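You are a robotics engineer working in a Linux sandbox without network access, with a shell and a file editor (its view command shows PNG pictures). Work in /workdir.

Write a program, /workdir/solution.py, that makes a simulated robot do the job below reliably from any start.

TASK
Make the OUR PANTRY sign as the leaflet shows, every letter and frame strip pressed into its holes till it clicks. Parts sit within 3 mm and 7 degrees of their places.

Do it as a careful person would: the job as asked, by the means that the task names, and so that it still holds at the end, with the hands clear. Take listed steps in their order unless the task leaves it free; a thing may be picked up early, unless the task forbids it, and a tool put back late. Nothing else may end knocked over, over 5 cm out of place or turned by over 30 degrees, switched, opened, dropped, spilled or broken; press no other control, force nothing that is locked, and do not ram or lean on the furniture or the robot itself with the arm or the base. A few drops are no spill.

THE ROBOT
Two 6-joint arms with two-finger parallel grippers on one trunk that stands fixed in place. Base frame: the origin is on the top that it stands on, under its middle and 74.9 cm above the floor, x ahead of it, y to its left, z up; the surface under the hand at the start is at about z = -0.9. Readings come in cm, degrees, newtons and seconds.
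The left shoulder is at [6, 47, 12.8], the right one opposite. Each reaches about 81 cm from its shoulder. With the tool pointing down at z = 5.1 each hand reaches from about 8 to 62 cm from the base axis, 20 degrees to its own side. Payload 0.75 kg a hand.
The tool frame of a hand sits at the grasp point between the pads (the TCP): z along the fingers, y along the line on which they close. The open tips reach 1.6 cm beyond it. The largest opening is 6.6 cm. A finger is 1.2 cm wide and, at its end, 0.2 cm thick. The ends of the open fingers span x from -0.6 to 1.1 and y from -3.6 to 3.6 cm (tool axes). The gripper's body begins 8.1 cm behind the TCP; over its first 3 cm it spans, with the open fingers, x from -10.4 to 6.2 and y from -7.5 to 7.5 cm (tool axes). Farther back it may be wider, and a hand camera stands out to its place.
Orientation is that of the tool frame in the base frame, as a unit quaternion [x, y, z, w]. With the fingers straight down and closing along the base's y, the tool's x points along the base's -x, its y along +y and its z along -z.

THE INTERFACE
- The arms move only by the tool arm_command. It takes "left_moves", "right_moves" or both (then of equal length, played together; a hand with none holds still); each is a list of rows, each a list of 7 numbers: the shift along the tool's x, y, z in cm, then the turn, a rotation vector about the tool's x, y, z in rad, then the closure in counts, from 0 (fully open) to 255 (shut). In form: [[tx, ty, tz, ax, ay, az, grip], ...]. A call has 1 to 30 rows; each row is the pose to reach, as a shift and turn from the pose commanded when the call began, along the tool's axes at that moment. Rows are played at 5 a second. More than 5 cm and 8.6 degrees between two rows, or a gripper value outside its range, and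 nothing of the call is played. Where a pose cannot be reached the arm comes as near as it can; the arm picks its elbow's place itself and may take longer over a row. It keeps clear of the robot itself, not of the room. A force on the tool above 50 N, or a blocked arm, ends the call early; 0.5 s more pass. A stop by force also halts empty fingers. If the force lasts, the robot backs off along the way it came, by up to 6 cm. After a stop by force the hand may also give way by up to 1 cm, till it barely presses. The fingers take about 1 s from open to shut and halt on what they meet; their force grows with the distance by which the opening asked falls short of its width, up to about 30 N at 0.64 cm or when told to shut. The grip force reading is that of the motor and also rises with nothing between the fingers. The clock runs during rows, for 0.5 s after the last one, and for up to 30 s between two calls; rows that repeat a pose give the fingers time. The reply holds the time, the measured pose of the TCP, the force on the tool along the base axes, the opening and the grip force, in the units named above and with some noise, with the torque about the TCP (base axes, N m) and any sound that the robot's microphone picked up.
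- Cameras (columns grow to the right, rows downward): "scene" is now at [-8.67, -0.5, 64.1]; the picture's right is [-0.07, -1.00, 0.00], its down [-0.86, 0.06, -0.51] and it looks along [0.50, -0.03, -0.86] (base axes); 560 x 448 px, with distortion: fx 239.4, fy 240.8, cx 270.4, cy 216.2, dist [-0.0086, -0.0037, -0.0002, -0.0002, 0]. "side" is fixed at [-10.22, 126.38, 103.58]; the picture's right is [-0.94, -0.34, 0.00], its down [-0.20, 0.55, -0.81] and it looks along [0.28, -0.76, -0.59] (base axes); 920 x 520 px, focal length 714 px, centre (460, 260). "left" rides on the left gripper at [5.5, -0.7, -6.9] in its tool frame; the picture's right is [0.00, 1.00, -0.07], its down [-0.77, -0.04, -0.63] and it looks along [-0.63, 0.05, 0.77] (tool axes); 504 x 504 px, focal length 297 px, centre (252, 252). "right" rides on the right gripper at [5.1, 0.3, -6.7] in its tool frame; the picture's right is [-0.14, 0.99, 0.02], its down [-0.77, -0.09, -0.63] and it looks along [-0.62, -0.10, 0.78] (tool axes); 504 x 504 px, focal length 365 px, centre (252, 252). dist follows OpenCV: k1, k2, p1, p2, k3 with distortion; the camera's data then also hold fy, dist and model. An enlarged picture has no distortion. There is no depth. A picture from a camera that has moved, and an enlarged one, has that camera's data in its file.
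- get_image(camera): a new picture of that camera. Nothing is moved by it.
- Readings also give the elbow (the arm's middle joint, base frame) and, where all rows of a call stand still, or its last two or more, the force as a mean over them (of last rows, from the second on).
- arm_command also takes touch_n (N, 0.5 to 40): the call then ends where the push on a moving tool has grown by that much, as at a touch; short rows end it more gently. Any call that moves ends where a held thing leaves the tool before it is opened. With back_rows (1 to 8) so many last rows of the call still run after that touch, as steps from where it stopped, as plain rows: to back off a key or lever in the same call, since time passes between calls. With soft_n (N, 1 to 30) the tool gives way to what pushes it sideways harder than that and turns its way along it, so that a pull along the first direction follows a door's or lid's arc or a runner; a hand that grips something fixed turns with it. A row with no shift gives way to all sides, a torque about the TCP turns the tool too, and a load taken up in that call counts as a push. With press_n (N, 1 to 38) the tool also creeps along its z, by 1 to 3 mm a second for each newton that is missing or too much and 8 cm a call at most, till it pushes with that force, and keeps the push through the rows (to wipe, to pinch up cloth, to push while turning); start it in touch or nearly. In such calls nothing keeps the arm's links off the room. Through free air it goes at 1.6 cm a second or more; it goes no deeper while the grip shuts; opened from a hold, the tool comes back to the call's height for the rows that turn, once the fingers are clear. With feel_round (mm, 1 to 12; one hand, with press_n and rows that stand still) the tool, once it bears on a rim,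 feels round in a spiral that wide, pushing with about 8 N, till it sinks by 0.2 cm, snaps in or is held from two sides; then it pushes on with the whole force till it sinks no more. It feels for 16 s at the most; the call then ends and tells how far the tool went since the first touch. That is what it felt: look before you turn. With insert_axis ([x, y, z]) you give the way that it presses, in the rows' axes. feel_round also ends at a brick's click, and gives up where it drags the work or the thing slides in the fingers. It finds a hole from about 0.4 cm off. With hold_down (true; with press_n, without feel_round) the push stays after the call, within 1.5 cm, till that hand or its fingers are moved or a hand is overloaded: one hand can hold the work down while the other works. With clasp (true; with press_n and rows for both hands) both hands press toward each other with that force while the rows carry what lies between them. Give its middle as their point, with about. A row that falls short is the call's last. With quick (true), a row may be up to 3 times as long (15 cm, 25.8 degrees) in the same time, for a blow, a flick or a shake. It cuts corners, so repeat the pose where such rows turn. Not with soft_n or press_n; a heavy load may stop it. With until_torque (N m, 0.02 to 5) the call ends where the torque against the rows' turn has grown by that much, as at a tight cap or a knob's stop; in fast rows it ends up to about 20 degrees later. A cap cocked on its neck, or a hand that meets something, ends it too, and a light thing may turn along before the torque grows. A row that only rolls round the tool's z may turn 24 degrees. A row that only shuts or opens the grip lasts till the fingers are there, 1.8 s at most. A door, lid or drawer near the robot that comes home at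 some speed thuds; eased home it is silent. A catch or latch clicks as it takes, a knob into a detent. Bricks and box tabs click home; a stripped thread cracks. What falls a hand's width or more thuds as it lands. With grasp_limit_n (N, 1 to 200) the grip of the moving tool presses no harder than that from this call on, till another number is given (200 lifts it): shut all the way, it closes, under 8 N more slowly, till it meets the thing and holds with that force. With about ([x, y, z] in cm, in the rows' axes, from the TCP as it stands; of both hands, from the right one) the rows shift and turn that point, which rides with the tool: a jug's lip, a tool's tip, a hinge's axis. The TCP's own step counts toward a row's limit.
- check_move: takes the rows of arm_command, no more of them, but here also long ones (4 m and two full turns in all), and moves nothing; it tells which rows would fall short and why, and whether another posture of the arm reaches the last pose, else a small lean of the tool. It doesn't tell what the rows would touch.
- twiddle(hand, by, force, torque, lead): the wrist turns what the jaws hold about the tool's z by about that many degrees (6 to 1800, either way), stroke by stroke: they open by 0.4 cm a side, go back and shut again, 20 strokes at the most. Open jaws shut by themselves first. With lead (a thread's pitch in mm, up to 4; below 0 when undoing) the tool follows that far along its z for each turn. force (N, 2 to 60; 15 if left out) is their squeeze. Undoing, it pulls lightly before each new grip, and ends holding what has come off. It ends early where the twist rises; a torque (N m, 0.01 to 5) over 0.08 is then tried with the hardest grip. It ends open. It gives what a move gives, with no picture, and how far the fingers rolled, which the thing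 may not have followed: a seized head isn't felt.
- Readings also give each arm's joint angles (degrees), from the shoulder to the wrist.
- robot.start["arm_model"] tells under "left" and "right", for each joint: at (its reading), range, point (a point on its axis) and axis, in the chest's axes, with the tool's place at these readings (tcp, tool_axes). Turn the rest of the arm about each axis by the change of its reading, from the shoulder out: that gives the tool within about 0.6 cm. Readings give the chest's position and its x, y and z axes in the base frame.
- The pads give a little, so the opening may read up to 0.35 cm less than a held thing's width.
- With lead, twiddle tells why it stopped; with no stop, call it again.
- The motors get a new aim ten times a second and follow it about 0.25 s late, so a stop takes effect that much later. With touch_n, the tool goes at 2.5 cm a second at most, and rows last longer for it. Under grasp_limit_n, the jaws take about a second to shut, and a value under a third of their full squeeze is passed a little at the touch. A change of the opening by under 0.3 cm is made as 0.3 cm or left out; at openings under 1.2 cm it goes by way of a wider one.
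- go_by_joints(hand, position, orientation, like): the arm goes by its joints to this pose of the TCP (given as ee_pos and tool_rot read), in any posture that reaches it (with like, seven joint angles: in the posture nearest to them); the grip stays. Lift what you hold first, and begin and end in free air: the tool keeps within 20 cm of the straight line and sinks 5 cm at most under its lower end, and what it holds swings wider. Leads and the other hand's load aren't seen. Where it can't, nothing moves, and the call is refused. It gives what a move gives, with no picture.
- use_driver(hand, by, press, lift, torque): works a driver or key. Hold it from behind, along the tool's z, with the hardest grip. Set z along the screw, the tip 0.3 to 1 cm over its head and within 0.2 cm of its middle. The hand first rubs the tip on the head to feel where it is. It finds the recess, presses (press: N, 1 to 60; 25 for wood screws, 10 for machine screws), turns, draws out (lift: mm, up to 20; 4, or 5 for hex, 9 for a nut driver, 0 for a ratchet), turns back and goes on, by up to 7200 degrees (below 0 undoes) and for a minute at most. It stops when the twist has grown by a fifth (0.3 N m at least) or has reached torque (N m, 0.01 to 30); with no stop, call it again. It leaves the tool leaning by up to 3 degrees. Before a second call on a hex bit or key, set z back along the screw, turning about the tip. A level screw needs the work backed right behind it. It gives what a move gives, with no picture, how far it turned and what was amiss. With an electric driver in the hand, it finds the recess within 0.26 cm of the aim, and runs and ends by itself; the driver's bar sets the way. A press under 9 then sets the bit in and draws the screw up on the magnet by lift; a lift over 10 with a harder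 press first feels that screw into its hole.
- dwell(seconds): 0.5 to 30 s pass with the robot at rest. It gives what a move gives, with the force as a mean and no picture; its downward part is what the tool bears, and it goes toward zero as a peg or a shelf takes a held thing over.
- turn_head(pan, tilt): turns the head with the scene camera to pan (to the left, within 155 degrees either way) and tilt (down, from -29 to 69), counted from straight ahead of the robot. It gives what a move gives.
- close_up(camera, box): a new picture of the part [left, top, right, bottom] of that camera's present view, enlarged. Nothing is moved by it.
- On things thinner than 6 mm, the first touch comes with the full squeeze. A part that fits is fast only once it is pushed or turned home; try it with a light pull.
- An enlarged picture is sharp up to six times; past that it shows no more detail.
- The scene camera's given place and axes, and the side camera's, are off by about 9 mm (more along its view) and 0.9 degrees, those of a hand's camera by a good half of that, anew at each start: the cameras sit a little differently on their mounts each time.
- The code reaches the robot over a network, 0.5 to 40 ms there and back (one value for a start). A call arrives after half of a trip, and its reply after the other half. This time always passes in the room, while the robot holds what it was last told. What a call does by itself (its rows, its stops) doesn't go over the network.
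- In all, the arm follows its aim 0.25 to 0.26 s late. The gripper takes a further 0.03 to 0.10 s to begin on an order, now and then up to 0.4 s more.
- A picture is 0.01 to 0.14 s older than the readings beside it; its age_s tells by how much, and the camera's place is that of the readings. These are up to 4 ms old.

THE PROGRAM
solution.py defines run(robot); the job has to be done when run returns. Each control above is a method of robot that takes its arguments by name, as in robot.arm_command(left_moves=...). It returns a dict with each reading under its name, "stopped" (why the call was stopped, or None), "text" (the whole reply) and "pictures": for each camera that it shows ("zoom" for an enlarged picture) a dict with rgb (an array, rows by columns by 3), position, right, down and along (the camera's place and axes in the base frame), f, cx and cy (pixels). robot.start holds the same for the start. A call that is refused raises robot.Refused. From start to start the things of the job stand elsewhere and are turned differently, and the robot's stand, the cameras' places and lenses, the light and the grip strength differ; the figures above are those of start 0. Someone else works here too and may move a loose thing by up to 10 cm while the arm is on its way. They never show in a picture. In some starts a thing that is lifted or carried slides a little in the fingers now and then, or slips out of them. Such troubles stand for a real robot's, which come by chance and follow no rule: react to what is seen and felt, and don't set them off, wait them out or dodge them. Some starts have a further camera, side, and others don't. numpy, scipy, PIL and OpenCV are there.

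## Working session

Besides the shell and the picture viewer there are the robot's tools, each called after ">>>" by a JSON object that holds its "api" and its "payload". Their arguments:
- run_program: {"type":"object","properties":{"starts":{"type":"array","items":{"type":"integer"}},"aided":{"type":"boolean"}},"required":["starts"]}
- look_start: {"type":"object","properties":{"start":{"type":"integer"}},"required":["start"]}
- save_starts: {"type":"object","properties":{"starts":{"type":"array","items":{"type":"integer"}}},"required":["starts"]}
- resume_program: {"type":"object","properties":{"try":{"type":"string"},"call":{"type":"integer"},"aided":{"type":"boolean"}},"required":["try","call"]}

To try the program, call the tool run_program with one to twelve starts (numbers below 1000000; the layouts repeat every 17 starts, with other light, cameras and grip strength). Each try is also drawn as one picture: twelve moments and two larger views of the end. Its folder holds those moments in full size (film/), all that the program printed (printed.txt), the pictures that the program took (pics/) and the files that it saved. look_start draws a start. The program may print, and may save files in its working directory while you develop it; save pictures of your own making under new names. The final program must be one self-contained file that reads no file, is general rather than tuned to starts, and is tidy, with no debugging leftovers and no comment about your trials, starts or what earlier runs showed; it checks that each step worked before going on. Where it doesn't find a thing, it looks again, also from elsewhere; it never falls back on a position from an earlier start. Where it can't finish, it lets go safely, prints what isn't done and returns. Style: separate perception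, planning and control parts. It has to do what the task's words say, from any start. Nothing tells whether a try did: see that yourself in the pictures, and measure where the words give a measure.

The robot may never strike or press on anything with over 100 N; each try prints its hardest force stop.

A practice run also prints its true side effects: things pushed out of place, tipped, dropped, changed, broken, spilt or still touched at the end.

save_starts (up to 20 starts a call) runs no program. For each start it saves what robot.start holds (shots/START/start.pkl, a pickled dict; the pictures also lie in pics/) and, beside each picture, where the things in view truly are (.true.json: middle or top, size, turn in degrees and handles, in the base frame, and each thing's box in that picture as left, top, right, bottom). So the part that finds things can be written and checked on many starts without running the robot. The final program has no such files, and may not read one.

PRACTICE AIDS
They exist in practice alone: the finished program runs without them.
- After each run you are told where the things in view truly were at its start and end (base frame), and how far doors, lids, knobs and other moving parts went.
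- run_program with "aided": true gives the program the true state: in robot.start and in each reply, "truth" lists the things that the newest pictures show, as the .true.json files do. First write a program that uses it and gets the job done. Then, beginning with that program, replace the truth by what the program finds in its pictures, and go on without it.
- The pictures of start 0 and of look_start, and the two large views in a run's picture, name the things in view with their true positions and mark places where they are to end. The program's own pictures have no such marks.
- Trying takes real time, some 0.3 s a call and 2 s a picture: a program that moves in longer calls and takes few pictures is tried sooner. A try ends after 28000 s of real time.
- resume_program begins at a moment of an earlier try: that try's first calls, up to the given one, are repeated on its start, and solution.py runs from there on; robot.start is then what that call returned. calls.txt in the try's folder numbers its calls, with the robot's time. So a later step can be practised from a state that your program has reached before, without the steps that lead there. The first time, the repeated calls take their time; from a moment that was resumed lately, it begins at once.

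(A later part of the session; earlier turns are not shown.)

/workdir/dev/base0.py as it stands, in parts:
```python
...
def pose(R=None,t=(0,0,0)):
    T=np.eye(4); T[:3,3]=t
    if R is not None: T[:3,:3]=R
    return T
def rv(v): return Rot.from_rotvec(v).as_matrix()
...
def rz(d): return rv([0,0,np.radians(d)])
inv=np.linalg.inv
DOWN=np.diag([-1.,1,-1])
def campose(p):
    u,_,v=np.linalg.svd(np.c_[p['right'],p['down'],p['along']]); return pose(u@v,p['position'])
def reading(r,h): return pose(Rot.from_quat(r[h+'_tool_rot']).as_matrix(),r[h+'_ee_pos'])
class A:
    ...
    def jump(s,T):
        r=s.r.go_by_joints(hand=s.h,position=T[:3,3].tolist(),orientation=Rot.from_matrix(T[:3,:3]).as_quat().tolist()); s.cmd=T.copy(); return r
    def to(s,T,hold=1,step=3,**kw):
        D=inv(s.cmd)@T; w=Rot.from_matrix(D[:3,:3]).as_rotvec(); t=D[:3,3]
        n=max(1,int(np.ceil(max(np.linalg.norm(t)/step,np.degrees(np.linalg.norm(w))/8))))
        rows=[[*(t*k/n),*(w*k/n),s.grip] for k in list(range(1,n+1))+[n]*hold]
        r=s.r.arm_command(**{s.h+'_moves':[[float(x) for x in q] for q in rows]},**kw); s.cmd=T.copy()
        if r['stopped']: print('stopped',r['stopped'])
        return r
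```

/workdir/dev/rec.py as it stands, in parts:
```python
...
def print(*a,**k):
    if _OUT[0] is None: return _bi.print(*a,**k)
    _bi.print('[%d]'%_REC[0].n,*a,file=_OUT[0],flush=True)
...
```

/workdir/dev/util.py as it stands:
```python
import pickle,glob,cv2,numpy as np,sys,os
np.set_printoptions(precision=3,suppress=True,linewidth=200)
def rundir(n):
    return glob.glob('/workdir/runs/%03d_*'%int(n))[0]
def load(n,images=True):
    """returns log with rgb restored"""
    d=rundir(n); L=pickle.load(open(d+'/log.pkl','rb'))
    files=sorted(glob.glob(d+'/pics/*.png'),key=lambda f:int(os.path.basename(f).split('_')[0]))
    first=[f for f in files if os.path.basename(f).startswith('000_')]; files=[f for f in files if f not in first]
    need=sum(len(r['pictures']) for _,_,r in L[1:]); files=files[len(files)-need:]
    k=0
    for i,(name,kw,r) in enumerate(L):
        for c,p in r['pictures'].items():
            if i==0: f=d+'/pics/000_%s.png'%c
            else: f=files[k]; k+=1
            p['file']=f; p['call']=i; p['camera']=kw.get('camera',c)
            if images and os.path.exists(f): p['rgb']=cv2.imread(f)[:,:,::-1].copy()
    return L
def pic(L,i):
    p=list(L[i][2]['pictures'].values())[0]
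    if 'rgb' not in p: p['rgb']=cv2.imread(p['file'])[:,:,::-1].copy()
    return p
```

```bash
cd /workdir/dev; cat > m2.py <<'EOF'
from util import *
from base0 import *
from scipy.optimize import least_squares
from scipy.spatial import cKDTree
def spots(rgb):
    g=rgb.astype(np.float32).mean(2); g=cv2.GaussianBlur(g,(0,0),0.6)
    bg=cv2.morphologyEx(g,cv2.MORPH_CLOSE,cv2.getStructuringElement(cv2.MORPH_RECT,(45,45)))
    n,lab,st,cen=cv2.connectedComponentsWithStats((g<0.5*bg).astype(np.uint8),connectivity=4)
    out=[]; ang=np.arange(32)*np.pi/16; dirs=np.c_[np.cos(ang),np.sin(ang)]
    for k in range(1,n):
        x,y,w,h,a=st[k]
        if a<6 or max(w,h)>50 or x<3 or y<3 or x+w>g.shape[1]-3 or y+h>g.shape[0]-3: continue
        yy,xx=np.nonzero(lab[y:y+h,x:x+w]==k); C=np.cov(xx,yy,bias=True)+np.eye(2)/12
        ev,V=np.linalg.eigh(C); r=2*np.sqrt(ev)
        if a<0.85*np.pi*r[0]*r[1] or r[1]>3.5*r[0]: continue
        M=V@np.diag(r)@V.T; c=cen[k]; e=dirs@M; le=np.linalg.norm(e,axis=1); u=e/le[:,None]
        t=np.linspace(0,1,24)[None]*(le[:,None]+3)
        S=cv2.remap(g,(c[0]+t*u[:,:1]).astype(np.float32),(c[1]+t*u[:,1:]).astype(np.float32),cv2.INTER_LINEAR)
        hi=np.median(S[:,-1]); lo=S.min(1)
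        if (S[:,-1]>0.65*hi).mean()<0.9: continue
        lev=(hi+lo)/2; j=np.argmax(S>lev[:,None],1); ok=j>0
        if ok.sum()<26: continue
        i=np.arange(32); fr=(lev-S[i,j-1])/(S[i,j]-S[i,j-1]+1e-9); tt=t[i,j-1]+fr*(t[i,j]-t[i,j-1])
        P=(c+tt[:,None]*u)[ok]; (cx,cy),(d1,d2),_=cv2.fitEllipse(P.astype(np.float32))
        out.append((cx,cy,min(d1,d2),max(d1,d2)))
    return np.array(out).reshape(-1,4)
def proj(p,C,X):
    d=(X-C[:3,3])@C[:3,:3]; return d[:,:2]/d[:,2:]*p['f']+[p['cx']-.5,p['cy']-.5]
def back(p,C,uv,z):
    d=np.c_[(uv-[p['cx']-.5,p['cy']-.5])/p['f'],np.ones(len(uv))]@C[:3,:3].T
    return C[:3,3]+d*((z-C[2,3])/d[:,2])[:,None]
def ex(x): return pose(rv(x[3:6]),x[:3])
def match(p,C,H,sp):
    # C: camera in the board frame
    best=None; T=cKDTree(H[:,:2]); G=back(p,C,sp[:,:2],0)[:,:2]
    c=[]
    for i in range(len(G)):
        for j in range(len(H)):
            d=H[j,:2]-G[i]
            if np.linalg.norm(d)>3: continue
            for a in (-6,-3,0,3,6):
                Q=(G-G[i])@rz(a)[:2,:2].T+H[j,:2]; dd,jj=T.query(Q); c.append((np.exp(-dd**2/.5).sum(),dd,jj))
    c.sort(key=lambda t:-t[0])
    for _,dd,jj in c[:5]:
        C2=C
        for tol in (.8,.6,.4,.25,.25):
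            ok=dd<tol
            if ok.sum()<5: break
            r=least_squares(lambda x:np.r_[(proj(p,C@ex(x),H[jj[ok]])-sp[ok,:2]).ravel(),x*[.1,.1,.1,1,1,1]],np.zeros(6),loss='soft_l1')
            C2=C@ex(r.x); dd,jj=T.query(back(p,C2,sp[:,:2],0)[:,:2])
        ok=dd<.2
        if best is None or ok.sum()>len(best[1]): best=(C2,jj[ok],sp[ok])
    return best
if __name__=='__main__':
    L=load(4); s=32.1/33.6
    H=np.c_[np.load('holes0.npy')*s,np.zeros(26)]
    obs=[]
    for i,(n,kw,r) in enumerate(L):
        if i==0 or not r['pictures']: continue
        p=pic(L,i)
        if 'dist' in p: continue
        B=pose(rz(172),[27.6,-2,.45]) if i<9 else pose(rz(171),[31,-7.87,.45])
        sp=spots(p['rgb'])
        if len(sp)<6: continue
        m=match(p,inv(B)@campose(p),H,sp)
        if m is None or len(m[1])<7: print('skip',i,len(sp)); continue
        obs.append((i,p,*m))
    def res(x):
        Hh=H.copy(); Hh[:,:2]+=x[:52].reshape(-1,2); out=[x[:52]*.3]
        out.append(100*np.array([Hh[18:,0].sum(),Hh[18:,1].sum(),Hh[22:24,1].sum()-Hh[20:22,1].sum(),Hh[24:,0].mean()-Hh[18:20,0].mean()-32*s]))
        for k,(i,p,C,j,sp) in enumerate(obs):
            out.append((proj(p,C@ex(x[52+6*k:58+6*k]),Hh[j])-sp[:,:2]).ravel())
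        return np.concatenate(out)
    r=least_squares(res,np.zeros(52+6*len(obs)),loss='soft_l1',f_scale=.3,max_nfev=15)
    print(len(obs),np.median(abs(r.fun)),r.fun.std())
    Hh=H.copy(); Hh[:,:2]+=r.x[:52].reshape(-1,2); print((Hh[:,:2]/s).round(3).tolist()); np.save('holes1.npy',Hh[:,:2]/s)
    obs=[(i,{k:v for k,v in p.items() if k!='rgb'},C@ex(r.x[52+6*k:58+6*k]),j,sp) for k,(i,p,C,j,sp) in enumerate(obs)]
    pickle.dump(obs,open('obs4.pkl','wb'))
    for i,p,C,j,sp in obs:
        B=pose(rz(172),[27.6,-2,.45]) if i<9 else pose(rz(171),[31,-7.87,.45])
        Ct=B@C; Cr=campose(p)
        print(i,p['camera'],len(j),(Ct[:3,3]-Cr[:3,3]).round(2),np.degrees(Rot.from_matrix(Ct[:3,:3]@Cr[:3,:3].T).as_rotvec()).round(2),L[i-1][2].get(p['camera']+'_joint angles'))
EOF
time python3 m2.py
```

```text
skip 24 12
skip 38 11
skip 44 11
skip 61 7
skip 63 8
skip 78 7
skip 80 8
skip 88 6
skip 154 12
skip 156 9
55 0.04696111897726496 0.09343206101897986
[[-5.905, 5.253], [-3.705, 2.041], [-1.159, 1.941], [1.648, 5.547], [3.148, 5.448], [6.147, 1.838], [-13.224, -5.557], [-10.611, -2.052], [-8.522, -5.561], [-6.711, -1.756], [-3.914, -1.861], [-0.815, -5.471], [0.688, -1.767], [2.487, -5.575], [5.392, -1.871], [8.391, -5.481], [10.348, -1.776], [11.897, -5.485], [-16.008, -5.495], [-15.986, 5.519], [-12.028, -9.211], [-11.994, 9.212], [11.993, -9.242], [12.01, 9.24], [16.004, -5.538], [16.008, 5.513]]
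4 scene 18 [-1.17 -0.74  1.64] [-0.13  0.6   0.88] None
5 scene 15 [-0.94 -0.57  1.71] [-0.29  0.78  0.9 ] None
8 left 22 [ 0.23 -0.67 -0.45] [-1.6   1.34  1.27] [76.3, 19.1, 0.0, 84.2, -9.3, 75.0, 41.1]
10 left 8 [ 0.48 -1.31 -0.65] [-1.56  0.81  0.45] [55.2, 37.1, 0.0, 69.1, 7.6, 77.8, 10.1]
12 left 15 [ 0.61 -0.39 -0.2 ] [-1.59  1.35  0.48] [72.0, 14.0, 0.0, 99.3, -7.1, 52.1, 72.9]
14 left 18 [-0.15 -0.54 -0.64] [-1.8   1.3   0.39] [74.6, 17.4, 0.0, 90.8, -10.0, 62.9, -12.8]
16 left 20 [ 0.2  -0.79 -0.48] [-1.57  0.73  0.54] [51.9, 28.1, 0.0, 74.5, 17.4, 70.5, 4.7]
18 left 13 [ 0.36 -0.46 -0.57] [-1.7   1.02  0.37] [63.9, 32.3, 0.0, 71.5, -3.8, 74.8, 35.1]
20 left 17 [-0.26 -0.54 -0.64] [-1.61  0.9   0.51] [62.0, 34.5, 0.0, 69.2, 13.6, 85.3, -2.0]
22 left 18 [ 0.22 -0.62 -0.52] [-1.64  0.99  0.33] [61.0, 34.5, 0.0, 63.4, 1.1, 75.8, 16.0]
26 left 14 [-0.22 -0.87 -0.52] [-1.73  0.9   0.58] [60.2, 30.7, 0.0, 80.2, 7.1, 56.3, -29.3]
28 left 18 [-0.   -0.71 -0.57] [-1.77  1.15  0.4 ] [67.2, 25.6, 0.0, 80.2, -6.4, 62.6, -4.4]
30 left 15 [-0.31 -0.13 -0.88] [-1.93  1.21  0.21] [75.4, 26.4, 0.0, 71.3, -9.4, 87.7, -31.6]
32 left 20 [-0.12 -0.31 -0.79] [-1.77  1.03  0.21] [65.5, 34.9, 0.0, 55.6, 2.0, 99.8, -4.7]
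34 left 18 [ 0.56 -0.25 -0.38] [-1.71  1.07  0.53] [62.7, 22.6, 0.0, 82.0, 7.7, 65.2, 72.0]
36 left 18 [-0.25 -0.52 -0.69] [-1.63  0.86  0.21] [58.9, 50.2, 0.0, 32.5, 6.6, 102.4, -13.5]
40 left 11 [-0.54 -0.2  -0.9 ] [-1.87  0.81  0.26] [62.8, 48.6, 0.0, 46.9, -4.5, 97.7, -52.0]
42 left 18 [ 0.21 -0.21 -0.62] [-1.55  0.9   0.36] [60.7, 39.6, 0.0, 51.4, 11.8, 98.9, 47.9]
46 left 14 [ 0.33 -0.61 -0.41] [-1.6   1.07  0.81] [66.0, 19.1, 0.0, 101.1, 16.5, 50.5, 37.3]
48 left 16 [-0.41 -0.69 -0.55] [-1.65  0.89  0.59] [60.4, 34.9, 0.0, 69.4, 14.1, 75.9, -28.6]
50 left 11 [ 0.51 -0.16 -0.41] [-1.44  1.16  0.43] [70.6, 28.2, 0.0, 76.1, -5.0, 77.7, 74.3]
54 left 12 [ 0.34 -0.33 -0.45] [-1.66  1.16  0.5 ] [71.1, 38.4, 0.0, 69.6, 0.1, 72.6, 62.7]
56 left 10 [ 0.32 -0.34 -0.45] [-1.56  1.09  0.53] [71.1, 38.5, 0.0, 69.6, 0.1, 72.6, 63.0]
58 left 9 [ 0.32 -0.33 -0.45] [-1.57  1.1   0.53] [71.2, 38.5, 0.0, 69.6, 0.0, 72.6, 63.2]
68 left 12 [ 0.33 -0.32 -0.45] [-1.65  1.15  0.52] [71.2, 38.5, 0.0, 69.8, -0.1, 72.5, 63.2]
71 left 11 [-0.35  0.1  -0.85] [-1.85  1.24  0.16] [75.2, 41.8, 0.0, 48.8, -1.8, 111.0, -17.2]
73 left 16 [-0.28 -0.02 -0.88] [-1.89  0.93 -0.03] [68.5, 58.9, 0.0, 16.8, -5.4, 126.0, -26.1]
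75 left 16 [-0.31 -0.03 -0.9 ] [-1.76  0.95  0.01] [68.3, 59.7, 0.0, 15.4, -5.6, 126.6, -26.7]
99 right 18 [-0.79 -0.45  0.97] [ 1.22  0.42 -5.99] [62.2, 19.5, 0.0, 88.0, 3.8, 74.3, -48.5]
101 right 15 [-0.61 -0.79  0.87] [ 1.74  0.75 -6.26] [58.8, 19.2, 0.0, 97.8, 5.1, 56.6, -77.4]
103 right 17 [-0.56  0.29  1.26] [-0.26  0.59 -5.78] [52.3, 33.4, 0.0, 62.5, 17.3, 92.9, 6.8]
105 right 19 [-0.16  0.62  1.53] [ 1.72  2.17 -5.89] [60.1, 18.2, 0.0, 90.5, 6.3, 56.4, 75.8]
107 right 7 [-0.67 -0.79  0.78] [ 1.64  1.85 -6.12] [68.4, 11.5, 0.0, 105.4, 8.1, 46.1, -66.6]
109 right 14 [-0.84  0.49  1.06] [ 0.91 -0.04 -5.68] [67.9, 31.2, 0.0, 64.6, -1.1, 96.0, 8.3]
111 right 12 [-0.64 -0.61  0.96] [ 1.42  0.38 -6.01] [56.2, 33.1, 0.0, 71.7, 2.8, 74.1, -65.7]
113 right 18 [-0.9  -0.61  0.8 ] [ 2.42  0.08 -5.76] [58.5, 22.6, 0.0, 81.8, -8.8, 72.9, -59.8]
115 right 12 [-0.62 -0.67  0.94] [ 0.82  0.58 -6.2 ] [54.9, 24.4, 0.0, 87.2, 13.1, 68.6, -68.7]
117 right 17 [-0.68  0.54  1.16] [ 0.36  0.22 -5.86] [60.6, 34.4, 0.0, 64.9, 6.8, 90.1, 15.9]
119 right 15 [-1.2   0.09  0.84] [ 2.72  1.51 -5.64] [68.0, 20.7, 0.0, 85.6, -10.4, 60.4, 10.4]
121 right 12 [-0.56 -0.56  0.95] [ 1.51  0.65 -5.99] [68.2, 19.3, 0.0, 94.1, -0.7, 65.8, -67.5]
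123 right 17 [-1.15  0.16  0.91] [ 2.07  0.71 -5.76] [74.5, 18.4, 0.0, 88.3, -9.0, 74.5, 4.3]
125 right 12 [-0.43  0.43  1.43] [ 1.44  2.18 -5.94] [57.6, 22.4, 0.0, 87.4, 12.9, 56.2, 43.0]
127 right 15 [-0.9  -0.67  0.75] [ 2.39  0.96 -6.06] [58.8, 17.7, 0.0, 101.0, -3.5, 48.9, -58.1]
129 right 16 [-0.45  1.03  1.15] [ 2.06  0.81 -5.92] [65.1, 26.1, 0.0, 85.0, -9.0, 69.0, 77.6]
131 right 17 [-1.07 -0.32  0.87] [ 2.05  1.23 -5.93] [64.4, 15.7, 0.0, 91.4, -0.3, 63.2, -22.9]
133 right 18 [-0.19  0.53  1.46] [ 1.04  1.91 -5.88] [53.9, 19.3, 0.0, 82.2, 13.7, 70.4, 55.2]
135 right 24 [-0.28  0.85  1.22] [-0.01  0.44 -5.92] [57.2, 26.2, 0.0, 78.0, 11.9, 87.3, 44.4]
137 right 13 [-0.74 -0.04  1.1 ] [ 0.36 -0.27 -5.78] [56.8, 39.5, 0.0, 59.7, 6.3, 93.7, -27.6]
139 right 13 [-0.72 -0.65  0.88] [ 2.38  0.3  -5.99] [66.8, 20.0, 0.0, 97.2, -8.6, 61.3, -67.5]
141 right 16 [-1.12 -0.12  0.85] [ 2.11  0.27 -5.86] [69.0, 20.0, 0.0, 93.7, -9.2, 68.0, -21.4]
145 right 17 [-0.32  1.05  1.25] [ 1.34  0.99 -6.13] [69.5, 30.6, 0.0, 83.2, 0.2, 66.5, 77.0]
147 right 16 [-0.32  1.04  1.28] [ 1.33  1.01 -6.14] [69.6, 30.6, 0.0, 83.2, 0.0, 66.4, 77.8]
149 right 12 [-0.33  1.07  1.27] [ 1.29  0.97 -6.11] [69.6, 30.6, 0.0, 83.3, 0.0, 66.4, 77.8]
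152 right 9 [-0.33  1.04  1.26] [ 1.38  0.95 -6.1 ] [69.6, 30.7, 0.0, 83.3, 0.1, 66.4, 77.8]
159 right 16 [-0.32  1.06  1.27] [ 1.31  1.   -6.12] [69.6, 30.7, 0.0, 83.3, 0.1, 66.4, 77.8]
real	0m17.577s
user	0m20.126s
sys	0m0.324s
```

```bash
cd /workdir/dev; cat > kin0.py <<'EOF'
from base0 import *
L1,L2,L3,OFF=30.585,30.0,19.97,np.radians(11.22)
def Rz(a): c,s=np.cos(a),np.sin(a); return np.array([[c,-s,0],[s,c,0],[0,0,1]])
def Ry(a): c,s=np.cos(a),np.sin(a); return np.array([[c,0,s],[0,1,0],[-s,0,c]])
def fk(q,h,dl=(0,0,0)):
    S=np.array([6,47 if h=='left' else -47,12.8]); R0=Rz(q[0])
    p=S+R0@Ry(q[1]+OFF)@[0,0,L1+dl[0]]; R=R0@Ry(q[1]+q[2]); p=p+R@[0,0,L2+dl[1]]
    R=R@Rz(q[3])@Ry(q[4])@Rz(q[5]); return pose(R,p+R[:,2]*(L3+dl[2]))
def ik(T,h):
    S=np.array([6,47 if h=='left' else -47,12.8]); w=T[:3,3]-L3*T[:3,2]-S; d=np.linalg.norm(w)
    a0=np.arctan2(w[1],w[0]); e=np.arccos(np.clip((d*d-L1**2-L2**2)/(2*L1*L2),-1,1))
    u=np.arccos(w[2]/d)-np.arctan2(L2*np.sin(e),L1+L2*np.cos(e))
    M=(Rz(a0)@Ry(u+e)).T@T[:3,:3]
    return np.array([a0,u-OFF,e+OFF,np.arctan2(M[1,2],M[0,2]),np.arccos(M[2,2]),np.arctan2(M[2,1],-M[2,0])])
def qread(r,h):
    q=np.radians(np.delete(r[h+'_joint angles'],2)); return q*([-1,1,1,-1,1,-1] if h=='left' else 1)
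EOF
cat > m3.py <<'EOF'
from util import *
from kin0 import *
from scipy.optimize import least_squares
L=load(4,False); obs=pickle.load(open('obs4.pkl','rb'))
def ex(x): return pose(rv(x[3:6]),x[:3])
def lg(T): return np.r_[T[:3,3],Rot.from_matrix(T[:3,:3]).as_rotvec()]
M={}
for h in ('left','right'):
    ms=[inv(reading(L[i-1][2],h))@campose(p) for i,p,*_ in obs if p['camera']==h]
    d=np.array([lg(inv(ms[0])@m) for m in ms]); M[h]=ms[0]@ex(d.mean(0)); print(h,'mount sd',d.std(0),M[h][:3,3])
    e=np.array([lg(inv(reading(L[i-1][2],h))@fk(qread(L[i-1][2],h),h)) for i,p,*_ in obs if p['camera']==h]); print(' fk vs reading',e.mean(0),e.std(0))
    e=np.array([np.degrees(ik(campose(p)@inv(M[h]),h)-qread(L[i-1][2],h)) for i,p,*_ in obs if p['camera']==h and i not in (73,75)]); print(' ik vs reading',e.mean(0),e.std(0))
D=[(i,p['camera'],ik(campose(p)@inv(M[p['camera']]),p['camera']),C) for i,p,C,j,sp in obs if i>9 and i not in (73,75) and len(j)>9]
def model(x,h,q,mode):
    o=x[7:][(0 if h=='left' else 20):][:20]
    T=fk(q,h); tz=Rz(-q[0])@T[:3,2]; phi=q[1]+q[2]
    dq=o[:6].copy()
    if mode>0:
        dq[1]+=o[12]*(np.sin(q[1]+OFF)+.5*np.sin(phi)+.1*tz[0]); dq[2]+=o[13]*(np.sin(phi)+.2*tz[0])
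        dq[4]+=o[14]*tz[0]; dq[3]+=o[15]*tz[1]
    return fk(q+dq,h,o[16:19]*30 if mode>1 else (0,0,0))@M[h]@ex(o[6:12])
for mode in (0,1,2):
    def res(x,raw=False):
        B=pose(rz(171),[31,-7.87,.45])@ex(x[:6]*[1,1,1,0,0,1]); out=[]
        for i,h,q,C in D:
            C=C.copy(); C[:3,3]*=1+x[6]
            A=model(x,h,q,mode)@inv(M[h]); Bm=B@C@inv(M[h])
            out.append(np.r_[Bm[:3,3]-A[:3,3],Rot.from_matrix(Bm[:3,:3]@A[:3,:3].T).as_rotvec()])
        out=np.array(out)
        if raw: return out
        return np.r_[(out*[1,1,1,20,20,20]).ravel()/.05,x[7:]/np.tile([.05]*6+[.4]*3+[.01]*3+[.02]*4+[.01]*4,2)]
    r=least_squares(res,np.zeros(47)); e=res(r.x,True)
    print('mode',mode,'rms',e[:,:3].std(0),np.degrees(e[:,3:].std(0)),'board',r.x[:7])
    for k in (7,27): print('  off',np.degrees(r.x[k:k+6]),'cam',r.x[k+6:k+9],np.degrees(r.x[k+9:k+12]),'sag',np.degrees(r.x[k+12:k+16]),r.x[k+16:k+19]*30)
EOF
python3 m3.py
```

```text
left mount sd [0.017 0.018 0.015 0.001 0.001 0.001] [ 5.239 -0.557 -6.446]
 fk vs reading [ 0.006  0.003 -0.001 -0.     0.001  0.001] [0.027 0.034 0.034 0.001 0.001 0.001]
 ik vs reading [-0.007 -0.006  0.016  0.038 -0.033 -0.062] [0.035 0.05  0.064 0.051 0.067 0.036]
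right mount sd [0.016 0.016 0.015 0.001 0.001 0.001] [ 5.514  0.657 -6.919]
 fk vs reading [ 0.01   0.008 -0.006  0.     0.001 -0.001] [0.026 0.021 0.029 0.001 0.001 0.001]
 ik vs reading [ 0.002 -0.016  0.04  -0.035 -0.08   0.048] [0.03  0.042 0.06  0.031 0.055 0.043]
mode 0 rms [0.04  0.033 0.049] [0.156 0.07  0.082] board [-0.268  0.051  0.116  7.183  6.564  0.011 -0.002]
  off [ 0.431 -0.348 -0.196 -1.607 -0.575 -0.292] cam [-0.23  -0.072  1.019] [ 0.004 -0.04   0.006] sag [ 0. -0.  0. -0.] [0. 0. 0.]
  off [-0.404 -0.592  0.519  1.368 -1.129  4.418] cam [ 0.11   0.276 -1.033] [ 0.183 -0.277 -0.035] sag [0. 0. 0. 0.] [0. 0. 0.]
mode 1 rms [0.04  0.031 0.041] [0.111 0.084 0.086] board [-0.158  0.088  0.204 -8.719 -2.758  0.011 -0.002]
  off [ 0.311 -0.953 -0.864 -1.622 -0.39  -0.435] cam [-0.237 -0.105  1.075] [-0.004 -0.035  0.002] sag [ 0.397  0.634  0.367 -0.285] [ 0. -0.  0.]
  off [-0.298 -1.278  0.382  1.374 -1.079  4.498] cam [ 0.115  0.279 -1.034] [ 0.181 -0.266 -0.025] sag [ 0.468  0.296 -0.329 -0.316] [0. 0. 0.]
mode 2 rms [0.039 0.031 0.04 ] [0.108 0.071 0.085] board [-0.012  0.003  0.159 10.957  1.779  0.012 -0.005]
  off [ 0.218 -0.651 -1.144 -1.622 -0.398 -0.56 ] cam [-0.214  0.134  0.734] [-0.007 -0.032 -0.001] sag [ 0.336  0.681  0.427 -0.202] [-0.174 -0.1    0.311]
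  off [-0.115 -0.706 -0.139  1.367 -1.061  4.639] cam [ 0.145  0.102 -0.758] [ 0.18  -0.27  -0.023] sag [ 0.256  0.452 -0.295 -0.173] [-0.077 -0.089 -0.37 ]
```

```bash
cd /workdir/dev; cat > m4.py <<'EOF'
from util import *
from m2 import *
L=load(4); obs=pickle.load(open('obs4.pkl','rb')); s=32.1/33.6; K=60
xs=(np.arange(35*K)+.5)/K-17.5; ys=10.7-(np.arange(int(21.4*K))+.5)/K
X,Y=np.meshgrid(xs,ys); P=np.c_[X.ravel(),Y.ravel(),np.zeros(X.size)]*s
acc=np.zeros(X.shape); W=np.zeros(X.shape)+1e-12
H=np.load('holes1.npy')
for i,p,C,j,sp in obs:
    if len(j)<10: continue
    g=pic(L,i)['rgb'].astype(np.float32).mean(2)
    bg=cv2.morphologyEx(cv2.GaussianBlur(g,(0,0),1),cv2.MORPH_CLOSE,np.ones((9,9),np.uint8))
    ok=cv2.erode((cv2.morphologyEx(bg,cv2.MORPH_CLOSE,np.ones((31,31),np.uint8))>110).astype(np.uint8),np.ones((31,31),np.uint8))
    bg=cv2.morphologyEx(cv2.GaussianBlur(g,(0,0),1),cv2.MORPH_CLOSE,np.ones((35,35),np.uint8))
    uv=proj(p,C,P).reshape(*X.shape,2).astype(np.float32); z=((P-C[:3,3])@C[:3,2]).reshape(X.shape)
    r=cv2.remap(g/bg,uv[...,0],uv[...,1],cv2.INTER_CUBIC); m=cv2.remap(ok,uv[...,0],uv[...,1],cv2.INTER_NEAREST)*(z>1)
    d=np.linalg.norm(P-C[:3,3],axis=1).reshape(X.shape)
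    near=np.min([np.hypot(X-H[k,0],Y-H[k,1]) for k in j],0)
    w=m*(np.minimum(p['f']/z*C[2,3]/d,28)/20)**6*(near<4)
    acc+=w*r; W+=w
im=np.where(W>1e-6,acc/W,1); np.save('mosaic.npy',im.astype(np.float32))
cv2.imwrite('a.png',cv2.resize(np.clip(im*255,0,255).astype(np.uint8),None,fx=.75,fy=.75,interpolation=cv2.INTER_AREA))
EOF
python3 m4.py
```

```text
(no output)
```

View /workdir/dev/a.png

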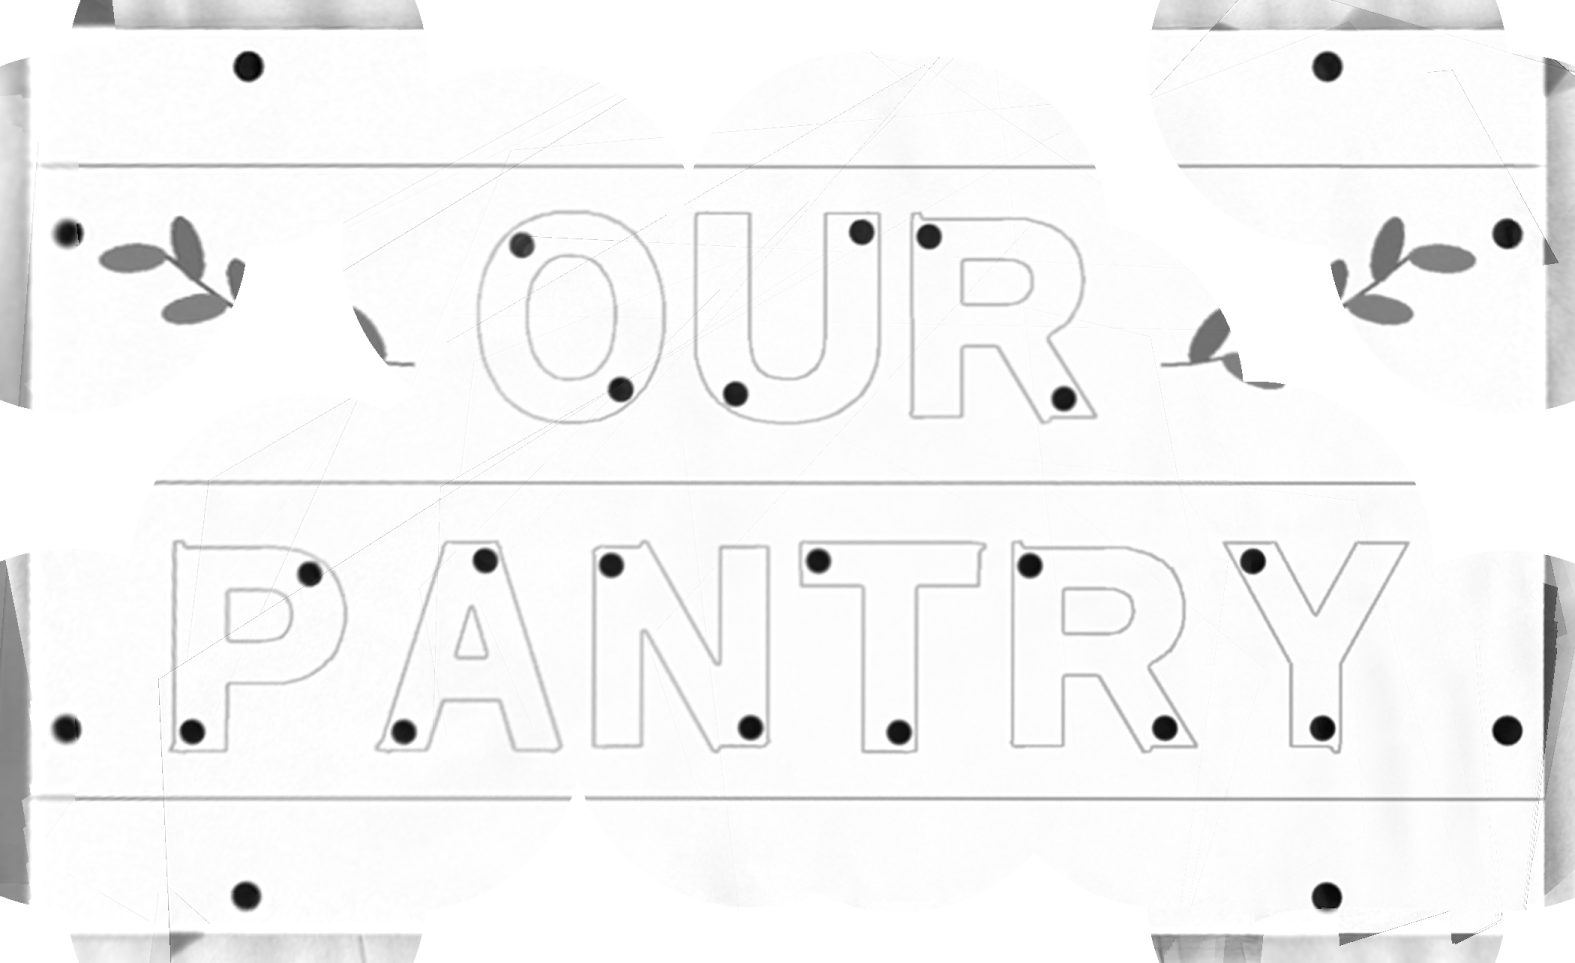

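```bash
cd /workdir/dev; cat > m5.py <<'EOF'
from util import *
from scipy import ndimage as ni
from scipy.optimize import least_squares
im=np.load('mosaic.npy'); K=60; H=np.load('holes1.npy')
ideal=np.array([[-16,-5.5],[-16,5.5],[-12,-9.2],[-12,9.2],[12,-9.2],[12,9.2],[16,-5.5],[16,5.5]])
Hm,_=cv2.findHomography(H[18:],ideal); fix=lambda P:cv2.perspectiveTransform(np.array(P,float)[None],Hm)[0]
Hf=fix(H); print('fix res',abs(Hf[18:]-ideal).max())
def topix(P): P=np.array(P,float); return np.c_[(P[:,0]+17.5)*K-.5,(10.7-P[:,1])*K-.5]
def tocm(P): return np.c_[(P[:,0]+.5)/K-17.5,10.7-(P[:,1]+.5)/K]
yy,xx=np.indices(im.shape); hm=np.zeros(im.shape,bool)
for c in topix(H): hm|=np.hypot(xx-c[0],yy-c[1])<.36*K
# rough polygons read from the mosaic at 45 px/cm
def ell(c,a,b,n,p=2.25):
    t=np.arange(n)*2*np.pi/n; return np.c_[c[0]+a*np.sign(np.cos(t))*abs(np.cos(t))**(2/p),c[1]+b*np.sign(np.sin(t))*abs(np.sin(t))**(2/p)]
G={'O':(0,[ell((571,317),94,106,20,2.2),ell((571,317),44,62,12,2.3)]),
'U':(1,[[(695,213),(750,213),(750,345),(757,367),(775,378),(800,378),(818,367),(825,345),(825,213),(880,213),(880,350),(872,382),(851,408),(820,420),(787,423),(752,419),(722,406),(702,381),(695,350)]]),
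'R':(2,[[(912,218),(1025,218),(1056,227),(1077,250),(1084,280),(1076,313),(1047,339),(1096,416),(1040,416),(998,346),(962,346),(962,416),(912,416)],[(962,259),(1014,259),(1030,270),(1031,292),(1016,304),(962,304)]]),
'P':(3,[[(174,547),(280,547),(315,555),(338,578),(346,612),(338,648),(315,673),(280,683),(227,683),(227,751),(174,751)],[(227,590),(272,590),(290,602),(291,628),(274,641),(227,641)]]),
'A':(4,[[(445,542),(498,542),(562,750),(514,750),(499,700),(443,700),(428,750),(380,750)],[(471,600),(488,658),(455,658)]]),
'N':(5,[[(594,547),(650,547),(720,670),(720,547),(769,547),(769,746),(713,746),(642,624),(642,746),(594,746)]]),
'T':(6,[[(801,542),(980,542),(980,586),(916,586),(916,751),(863,751),(863,586),(801,586)]]),
'r':(7,None),
'Y':(8,[[(1224,543),(1276,543),(1315,616),(1357,543),(1409,543),(1340,663),(1340,746),(1291,746),(1291,663)]])}
G['r']=(7,[np.array(p)+[101,329] for p in G['R'][1]])
vis=cv2.cvtColor(np.clip(im*255,0,255).astype(np.uint8),cv2.COLOR_GRAY2BGR); out={}
for name,(k,loops) in G.items():
    res=[]
    for P in loops:
        P=(np.array(P,float)+.5)/.75-.5
        for it in range(4):
            I=[];Q=[]
            for i in range(len(P)):
                a,b=P[i],P[(i+1)%len(P)]; l=np.linalg.norm(b-a); n=np.array([b[1]-a[1],a[0]-b[0]])/l
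                m=3 if l<50 else 12
                for t in np.arange(m,l-m,1.5):
                    c=a+(b-a)*t/l; s=np.arange(-4.5,4.6,.5); pts=c+s[:,None]*n
                    if hm[pts[:,1].round().astype(int),pts[:,0].round().astype(int)].any(): continue
                    v=np.maximum(0,.93-ni.map_coordinates(im,[pts[:,1],pts[:,0]],order=1))**2
                    if v.sum()>1e-3: I.append(i); Q.append(c+n*(v@s)/v.sum())
            I=np.array(I);Q=np.array(Q)
            def f(x):
                V=P+x.reshape(-1,2); a=V[I]; d=V[(I+1)%len(P)]-a; d/=np.linalg.norm(d,axis=1)[:,None]
                return np.r_[(Q-a)[:,0]*d[:,1]-(Q-a)[:,1]*d[:,0],x*.3]
            r=least_squares(f,np.zeros(P.size),loss='soft_l1',f_scale=.5); P=P+r.x.reshape(-1,2)
        cv2.polylines(vis,[(P*16).round().astype(np.int32)],True,(0,0,255),1,cv2.LINE_AA,4); res.append(fix(tocm(P)))
    c=(res[0].min(0)+res[0].max(0))/2; c=c.round(2)
    out[name]=(c,(Hf[2*k:2*k+2]-c).round(2),[(p-c).round(2) for p in res])
    print(name,c.tolist(),np.ptp(res[0],axis=0),out[name][1].tolist(),[p.tolist() for p in out[name][2]] if name in 'Rr' else '')
pickle.dump(out,open('letters.pkl','wb'))
cv2.imwrite('a.png',vis[250:1030,200:1900])
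EOF
python3 m5.py
```

```text
fix res 0.008678686340084951
O [-4.79, 3.64] [4.182 4.705] [[-1.1, 1.6], [1.1, -1.61]] 
U [0.02, 3.61] [4.082 4.674] [[-1.16, -1.68], [1.64, 1.92]] 
R [4.83, 3.61] [4.117 4.404] [[-1.67, 1.82], [1.33, -1.78]] [[[-2.06, 2.19], [0.49, 2.21], [1.17, 2.0], [1.64, 1.54], [1.78, 0.77], [1.55, 0.03], [0.95, -0.43], [2.06, -2.18], [0.79, -2.2], [-0.16, -0.61], [-0.94, -0.61], [-0.94, -2.18], [-2.03, -2.18]], [[-0.94, 1.31], [0.25, 1.3], [0.6, 1.1], [0.63, 0.62], [0.3, 0.31], [-0.94, 0.31]]]
P [-11.69, -3.73] [3.861 4.53 ] [[-1.52, -1.83], [1.1, 1.67]] 
A [-7.01, -3.67] [4.079 4.622] [[-1.49, -1.89], [0.32, 1.91]] 
N [-2.34, -3.66] [3.867 4.43 ] [[-1.55, 1.8], [1.56, -1.8]] 
T [2.3, -3.67] [4.008 4.64 ] [[-1.59, 1.91], [0.21, -1.89]] 
r [7.07, -3.67] [4.092 4.41 ] [[-1.66, 1.81], [1.34, -1.79]] [[[-2.04, 2.19], [0.5, 2.2], [1.2, 1.99], [1.61, 1.58], [1.81, 0.81], [1.58, 0.04], [0.96, -0.43], [2.05, -2.19], [0.8, -2.21], [-0.14, -0.62], [-0.92, -0.62], [-0.92, -2.18], [-2.04, -2.19]], [[-0.92, 1.3], [0.22, 1.3], [0.6, 1.11], [0.64, 0.6], [0.3, 0.3], [-0.92, 0.3]]]
Y [11.75, -3.62] [4.075 4.526] [[-1.39, 1.85], [0.16, -1.84]] 
```

View /workdir/dev/a.png

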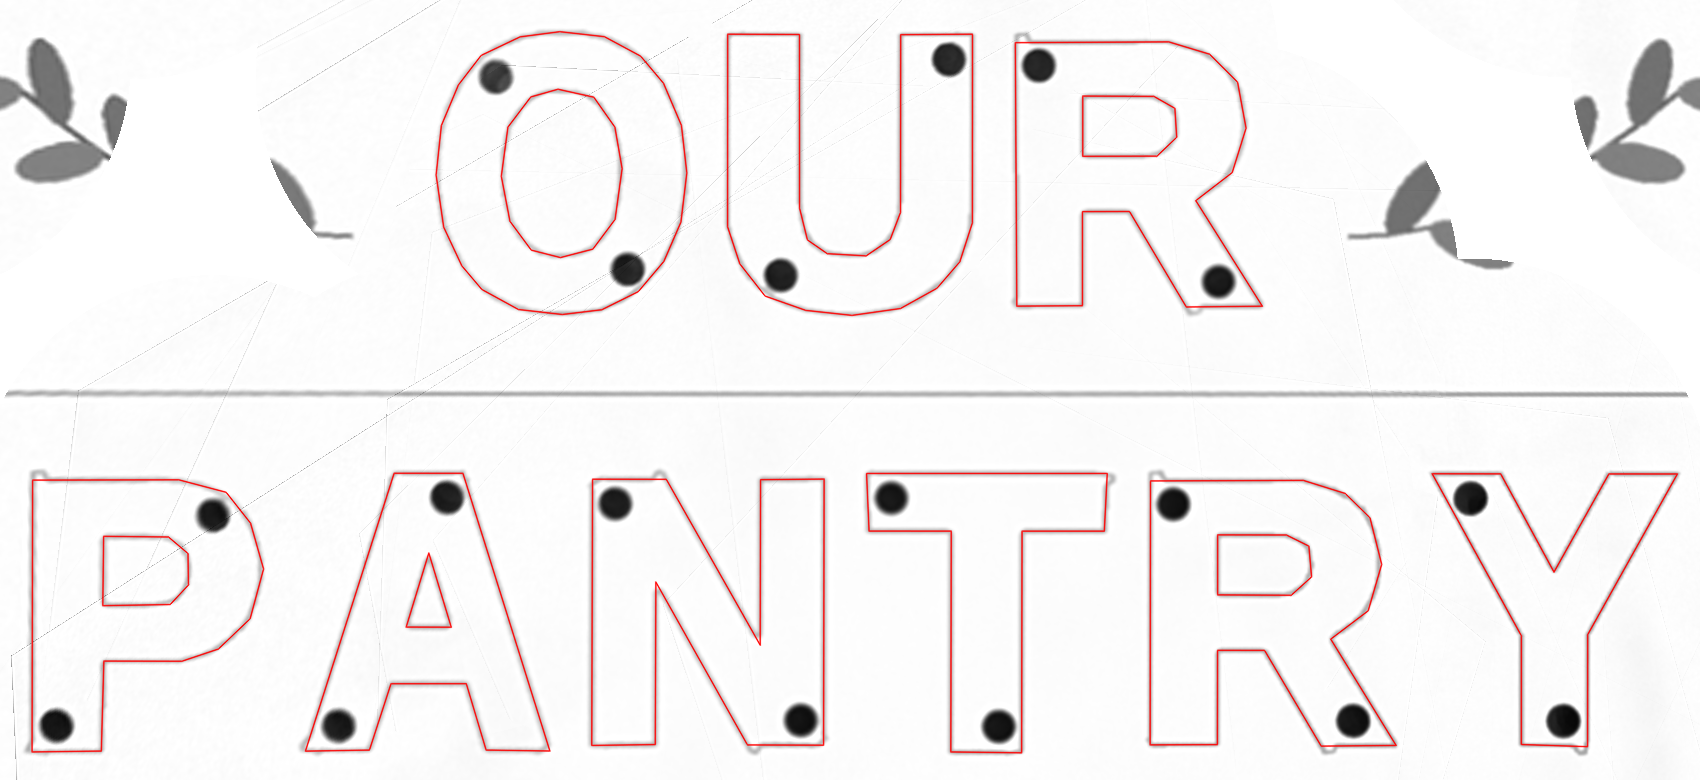

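```bash
cd /workdir
cat > dev/e2.py <<'EOF'
def run(robot):
    L=A(robot,'left')
    T0=pose(rz(-20)@DOWN,[28,5,12]); L.jump(T0)
    def show(tag,r):
        e=np.array(r['left_ee_pos'])-L.cmd[:3,3]; dq=np.degrees(qread(r,'left')-ik(L.cmd,'left'))
        print(tag,r['t'],'pos',np.array(r['left_ee_pos'])-T0[:3,3],'err',e,'dq',dq,'F',r.get('left_mean force'),r['left_moment'])
    show('jump',L.to(T0,hold=2))
    show('dwell',robot.dwell(seconds=3))
    for ax in range(3):
        for d in [.1,.2,.3,.5,.8,1.2,1.1,1.0,.8,.5,0]:
            T=T0.copy(); T[ax,3]+=d; show('ax%d %.1f'%(ax,d),L.to(T,hold=1))
    for d in [.5,1,2,3,2.5,2,1,0]:
        show('roll %.1f'%d,L.to(T0@pose(rz(d)),hold=1))
    q0=ik(T0,'left')
    for amp,n,rep in ((1,12,1),(1,8,2),(1.5,14,2),(2,24,1)):
        rows=[]
        for k in range(n+1):
            T=fk(q0+np.radians(amp)*(1-k/n)*(-1)**k*np.array([.6,.6,-.6,1,1,1]),'left'); D=inv(T0)@T
            rows+=[[*D[:3,3].tolist(),*Rot.from_matrix(D[:3,:3]).as_rotvec().tolist(),0]]*rep
        show('dither',robot.arm_command(left_moves=rows))
    for g in (40,80,120,160,200,230,255,0):
        L.grip=g; r=L.to(L.cmd,hold=0); print(g,r['t'],r['left_finger_gap'],r['left_finger_force'])
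EOF
(cat dev/base0.py; tail -n +2 dev/kin0.py; cat dev/e2.py dev/rec.py) > solution.py
```

```text
(no output)
```

>>> {"api": "run_program", "payload": {"starts": [14,5], "aided": true}}

```text
start 14: the program ran to its end; ended at 0 s after 1 calls; force stops 0; side effects: none; picture: runs/005_start14/film.png
truly, at the start (base frame, cm): sign board middle [21.9, 0.1, 0.0], turned 94.0 degrees; o-shaped letter middle [26.1, 30.6, 1.0], turned 89.0 degrees; u-shaped letter middle [18.5, 36.3, 1.0], turned -91.0 degrees; r-shaped letter middle [33.8, 30.5, 1.0], turned -91.0 degrees; p-shaped letter middle [26.1, 36.2, 1.0], turned -91.0 degrees; a-shaped letter middle [18.3, 25.2, 1.0], turned -91.0 degrees; n-shaped letter middle [33.9, 36.1, 1.0], turned 89.0 degrees; t-shaped letter middle [26.0, 25.1, 1.0], turned -91.0 degrees; r-shaped letter middle [18.4, 30.7, 1.0], turned -91.0 degrees; y-shaped letter middle [33.7, 25.0, 1.0], turned -91.0 degrees; long frame strip middle [19.3, -22.3, 1.2], turned 173.0 degrees; long frame strip middle [18.3, -30.5, 1.2], turned 173.0 degrees; short frame strip middle [18.8, -26.4, 1.2], turned 83.0 degrees; short frame strip middle [17.8, -34.6, 1.2], turned 83.0 degrees; pantry sign leaflet middle [49.3, 6.4, 12.6], turned -96.0 degrees; letter board middle [26.1, 30.6, 0.0], turned -91.0 degrees
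truly, at the end (base frame, cm): sign board middle [21.9, 0.1, 0.0], turned 94.0 degrees; o-shaped letter middle [26.1, 30.6, 1.0], turned 89.0 degrees; u-shaped letter middle [18.5, 36.3, 1.0], turned -91.0 degrees; r-shaped letter middle [33.8, 30.5, 1.0], turned -91.0 degrees; p-shaped letter middle [26.1, 36.2, 1.0], turned -91.0 degrees; a-shaped letter middle [18.3, 25.2, 1.0], turned -91.0 degrees; n-shaped letter middle [33.9, 36.1, 1.0], turned 89.0 degrees; t-shaped letter middle [26.0, 25.1, 1.0], turned -91.0 degrees; r-shaped letter middle [18.4, 30.7, 1.0], turned -91.0 degrees; y-shaped letter middle [33.7, 25.0, 1.0], turned -91.0 degrees; long frame strip middle [19.3, -22.3, 1.2], turned 173.0 degrees; long frame strip middle [18.3, -30.5, 1.2], turned 173.0 degrees; short frame strip middle [18.8, -26.4, 1.2], turned 83.0 degrees; short frame strip middle [17.8, -34.6, 1.2], turned 83.0 degrees; pantry sign leaflet middle [49.3, 6.4, 12.6], turned -96.0 degrees; letter board middle [26.1, 30.6, 0.0], turned -91.0 degrees
6, in run
    T0=pose(rz(-20)@DOWN,[28,5,12]); L.jump(T0)
                                     ~~~~~~^^^^
  File "solution.py", line 21, in jump
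    r=s.r.go_by_joints(hand=s.h,position=T[:3,3].tolist(),orientation=Rot.from_matrix(T[:3,:3]).as_quat().tolist()); s.cmd=T.copy(); return r
  File "solution.py", line 79, in g
    try: r=f(**kw)
           ~^^^^^^
           ~~~~~~~~~~~~^^
Refused: it found no way there; nothing moved

start 5: the program ran to its end; ended at 0 s after 1 calls; force stops 0; side effects: none; picture: runs/005_start5/film.png
truly, at the start (base frame, cm): sign board middle [30.2, -0.5, 0.2], turned 90.0 degrees; o-shaped letter middle [33.9, 32.9, 1.3], turned 93.0 degrees; u-shaped letter middle [25.3, 38.4, 1.3], turned -87.0 degrees; r-shaped letter middle [42.1, 33.4, 1.3], turned -87.0 degrees; p-shaped letter middle [33.5, 38.9, 1.3], turned -87.0 degrees; a-shaped letter middle [25.9, 26.5, 1.3], turned -87.0 degrees; n-shaped letter middle [41.7, 39.4, 1.3], turned 93.0 degrees; t-shaped letter middle [34.2, 27.0, 1.3], turned -87.0 degrees; r-shaped letter middle [25.6, 32.4, 1.3], turned -87.0 degrees; y-shaped letter middle [42.4, 27.5, 1.3], turned -87.0 degrees; long frame strip middle [33.9, -22.8, 1.5], turned 177.0 degrees; long frame strip middle [33.4, -31.7, 1.5], turned 177.0 degrees; short frame strip middle [33.7, -27.3, 1.5], turned 87.0 degrees; short frame strip middle [33.2, -36.1, 1.5], turned 87.0 degrees; letter board middle [33.8, 32.9, 0.3], turned -87.0 degrees; pantry sign leaflet middle [62.2, 0.9, 12.8], turned -92.0 degrees
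truly, at the end (base frame, cm): sign board middle [30.2, -0.5, 0.2], turned 90.0 degrees; o-shaped letter middle [33.9, 32.9, 1.3], turned 93.0 degrees; u-shaped letter middle [25.3, 38.4, 1.3], turned -87.0 degrees; r-shaped letter middle [42.1, 33.4, 1.3], turned -87.0 degrees; p-shaped letter middle [33.5, 38.9, 1.3], turned -87.0 degrees; a-shaped letter middle [25.9, 26.5, 1.3], turned -87.0 degrees; n-shaped letter middle [41.7, 39.4, 1.3], turned 93.0 degrees; t-shaped letter middle [34.2, 27.0, 1.3], turned -87.0 degrees; r-shaped letter middle [25.6, 32.4, 1.3], turned -87.0 degrees; y-shaped letter middle [42.4, 27.5, 1.3], turned -87.0 degrees; long frame strip middle [33.9, -22.8, 1.5], turned 177.0 degrees; long frame strip middle [33.4, -31.7, 1.5], turned 177.0 degrees; short frame strip middle [33.7, -27.3, 1.5], turned 87.0 degrees; short frame strip middle [33.2, -36.1, 1.5], turned 87.0 degrees; letter board middle [33.8, 32.9, 0.3], turned -87.0 degrees; pantry sign leaflet middle [62.2, 0.9, 12.8], turned -92.0 degrees
6, in run
    T0=pose(rz(-20)@DOWN,[28,5,12]); L.jump(T0)
                                     ~~~~~~^^^^
  File "solution.py", line 21, in jump
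    r=s.r.go_by_joints(hand=s.h,position=T[:3,3].tolist(),orientation=Rot.from_matrix(T[:3,:3]).as_quat().tolist()); s.cmd=T.copy(); return r
  File "solution.py", line 79, in g
    try: r=f(**kw)
           ~^^^^^^
           ~~~~~~~~~~~~^^
Refused: it found no way there; nothing moved
```

```bash
cd /workdir; cat runs/005*/log.txt | cut -d' ' -f2- | tr -s ' '; grep -E 'jump|1\.2 |0\.0 |dith' runs/006*/log.txt | cut -d' ' -f2- | tr -s ' '
```

```text
REFUSED go_by_joints it found no way there; nothing moved
Traceback (most recent call last):
 File "solution.py", line 93, in run
 try: _run(rec)
 ~~~~^^^^^
 File "solution.py", line 46, in run
 T0=pose(rz(-20)@DOWN,[28,5,12]); L.jump(T0)
 ~~~~~~^^^^
 File "solution.py", line 21, in jump
 r=s.r.go_by_joints(hand=s.h,position=T[:3,3].tolist(),orientation=Rot.from_matrix(T[:3,:3]).as_quat().tolist()); s.cmd=T.copy(); return r
 File "solution.py", line 79, in g
 try: r=f(**kw)
 ~^^^^^^
it found no way there; nothing moved

REFUSED go_by_joints it found no way there; nothing moved
Traceback (most recent call last):
 File "solution.py", line 93, in run
 try: _run(rec)
 ~~~~^^^^^
 File "solution.py", line 46, in run
 T0=pose(rz(-20)@DOWN,[28,5,12]); L.jump(T0)
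 ~~~~~~^^^^
 File "solution.py", line 21, in jump
 r=s.r.go_by_joints(hand=s.h,position=T[:3,3].tolist(),orientation=Rot.from_matrix(T[:3,:3]).as_quat().tolist()); s.cmd=T.copy(); return r
 File "solution.py", line 79, in g
 try: r=f(**kw)
 ~^^^^^^
it found no way there; nothing moved
grep: runs/006*/log.txt: No such file or directory
```

```bash
cd /workdir; sed -i "s/    L=A(robot,'left')/    L=A(robot,'left'); A(robot,'right').jump(pose(DOWN,[25,-50,25]))/" dev/e2.py; (cat dev/base0.py; tail -n +2 dev/kin0.py; cat dev/e2.py dev/rec.py) > solution.py
```

```text
(no output)
```

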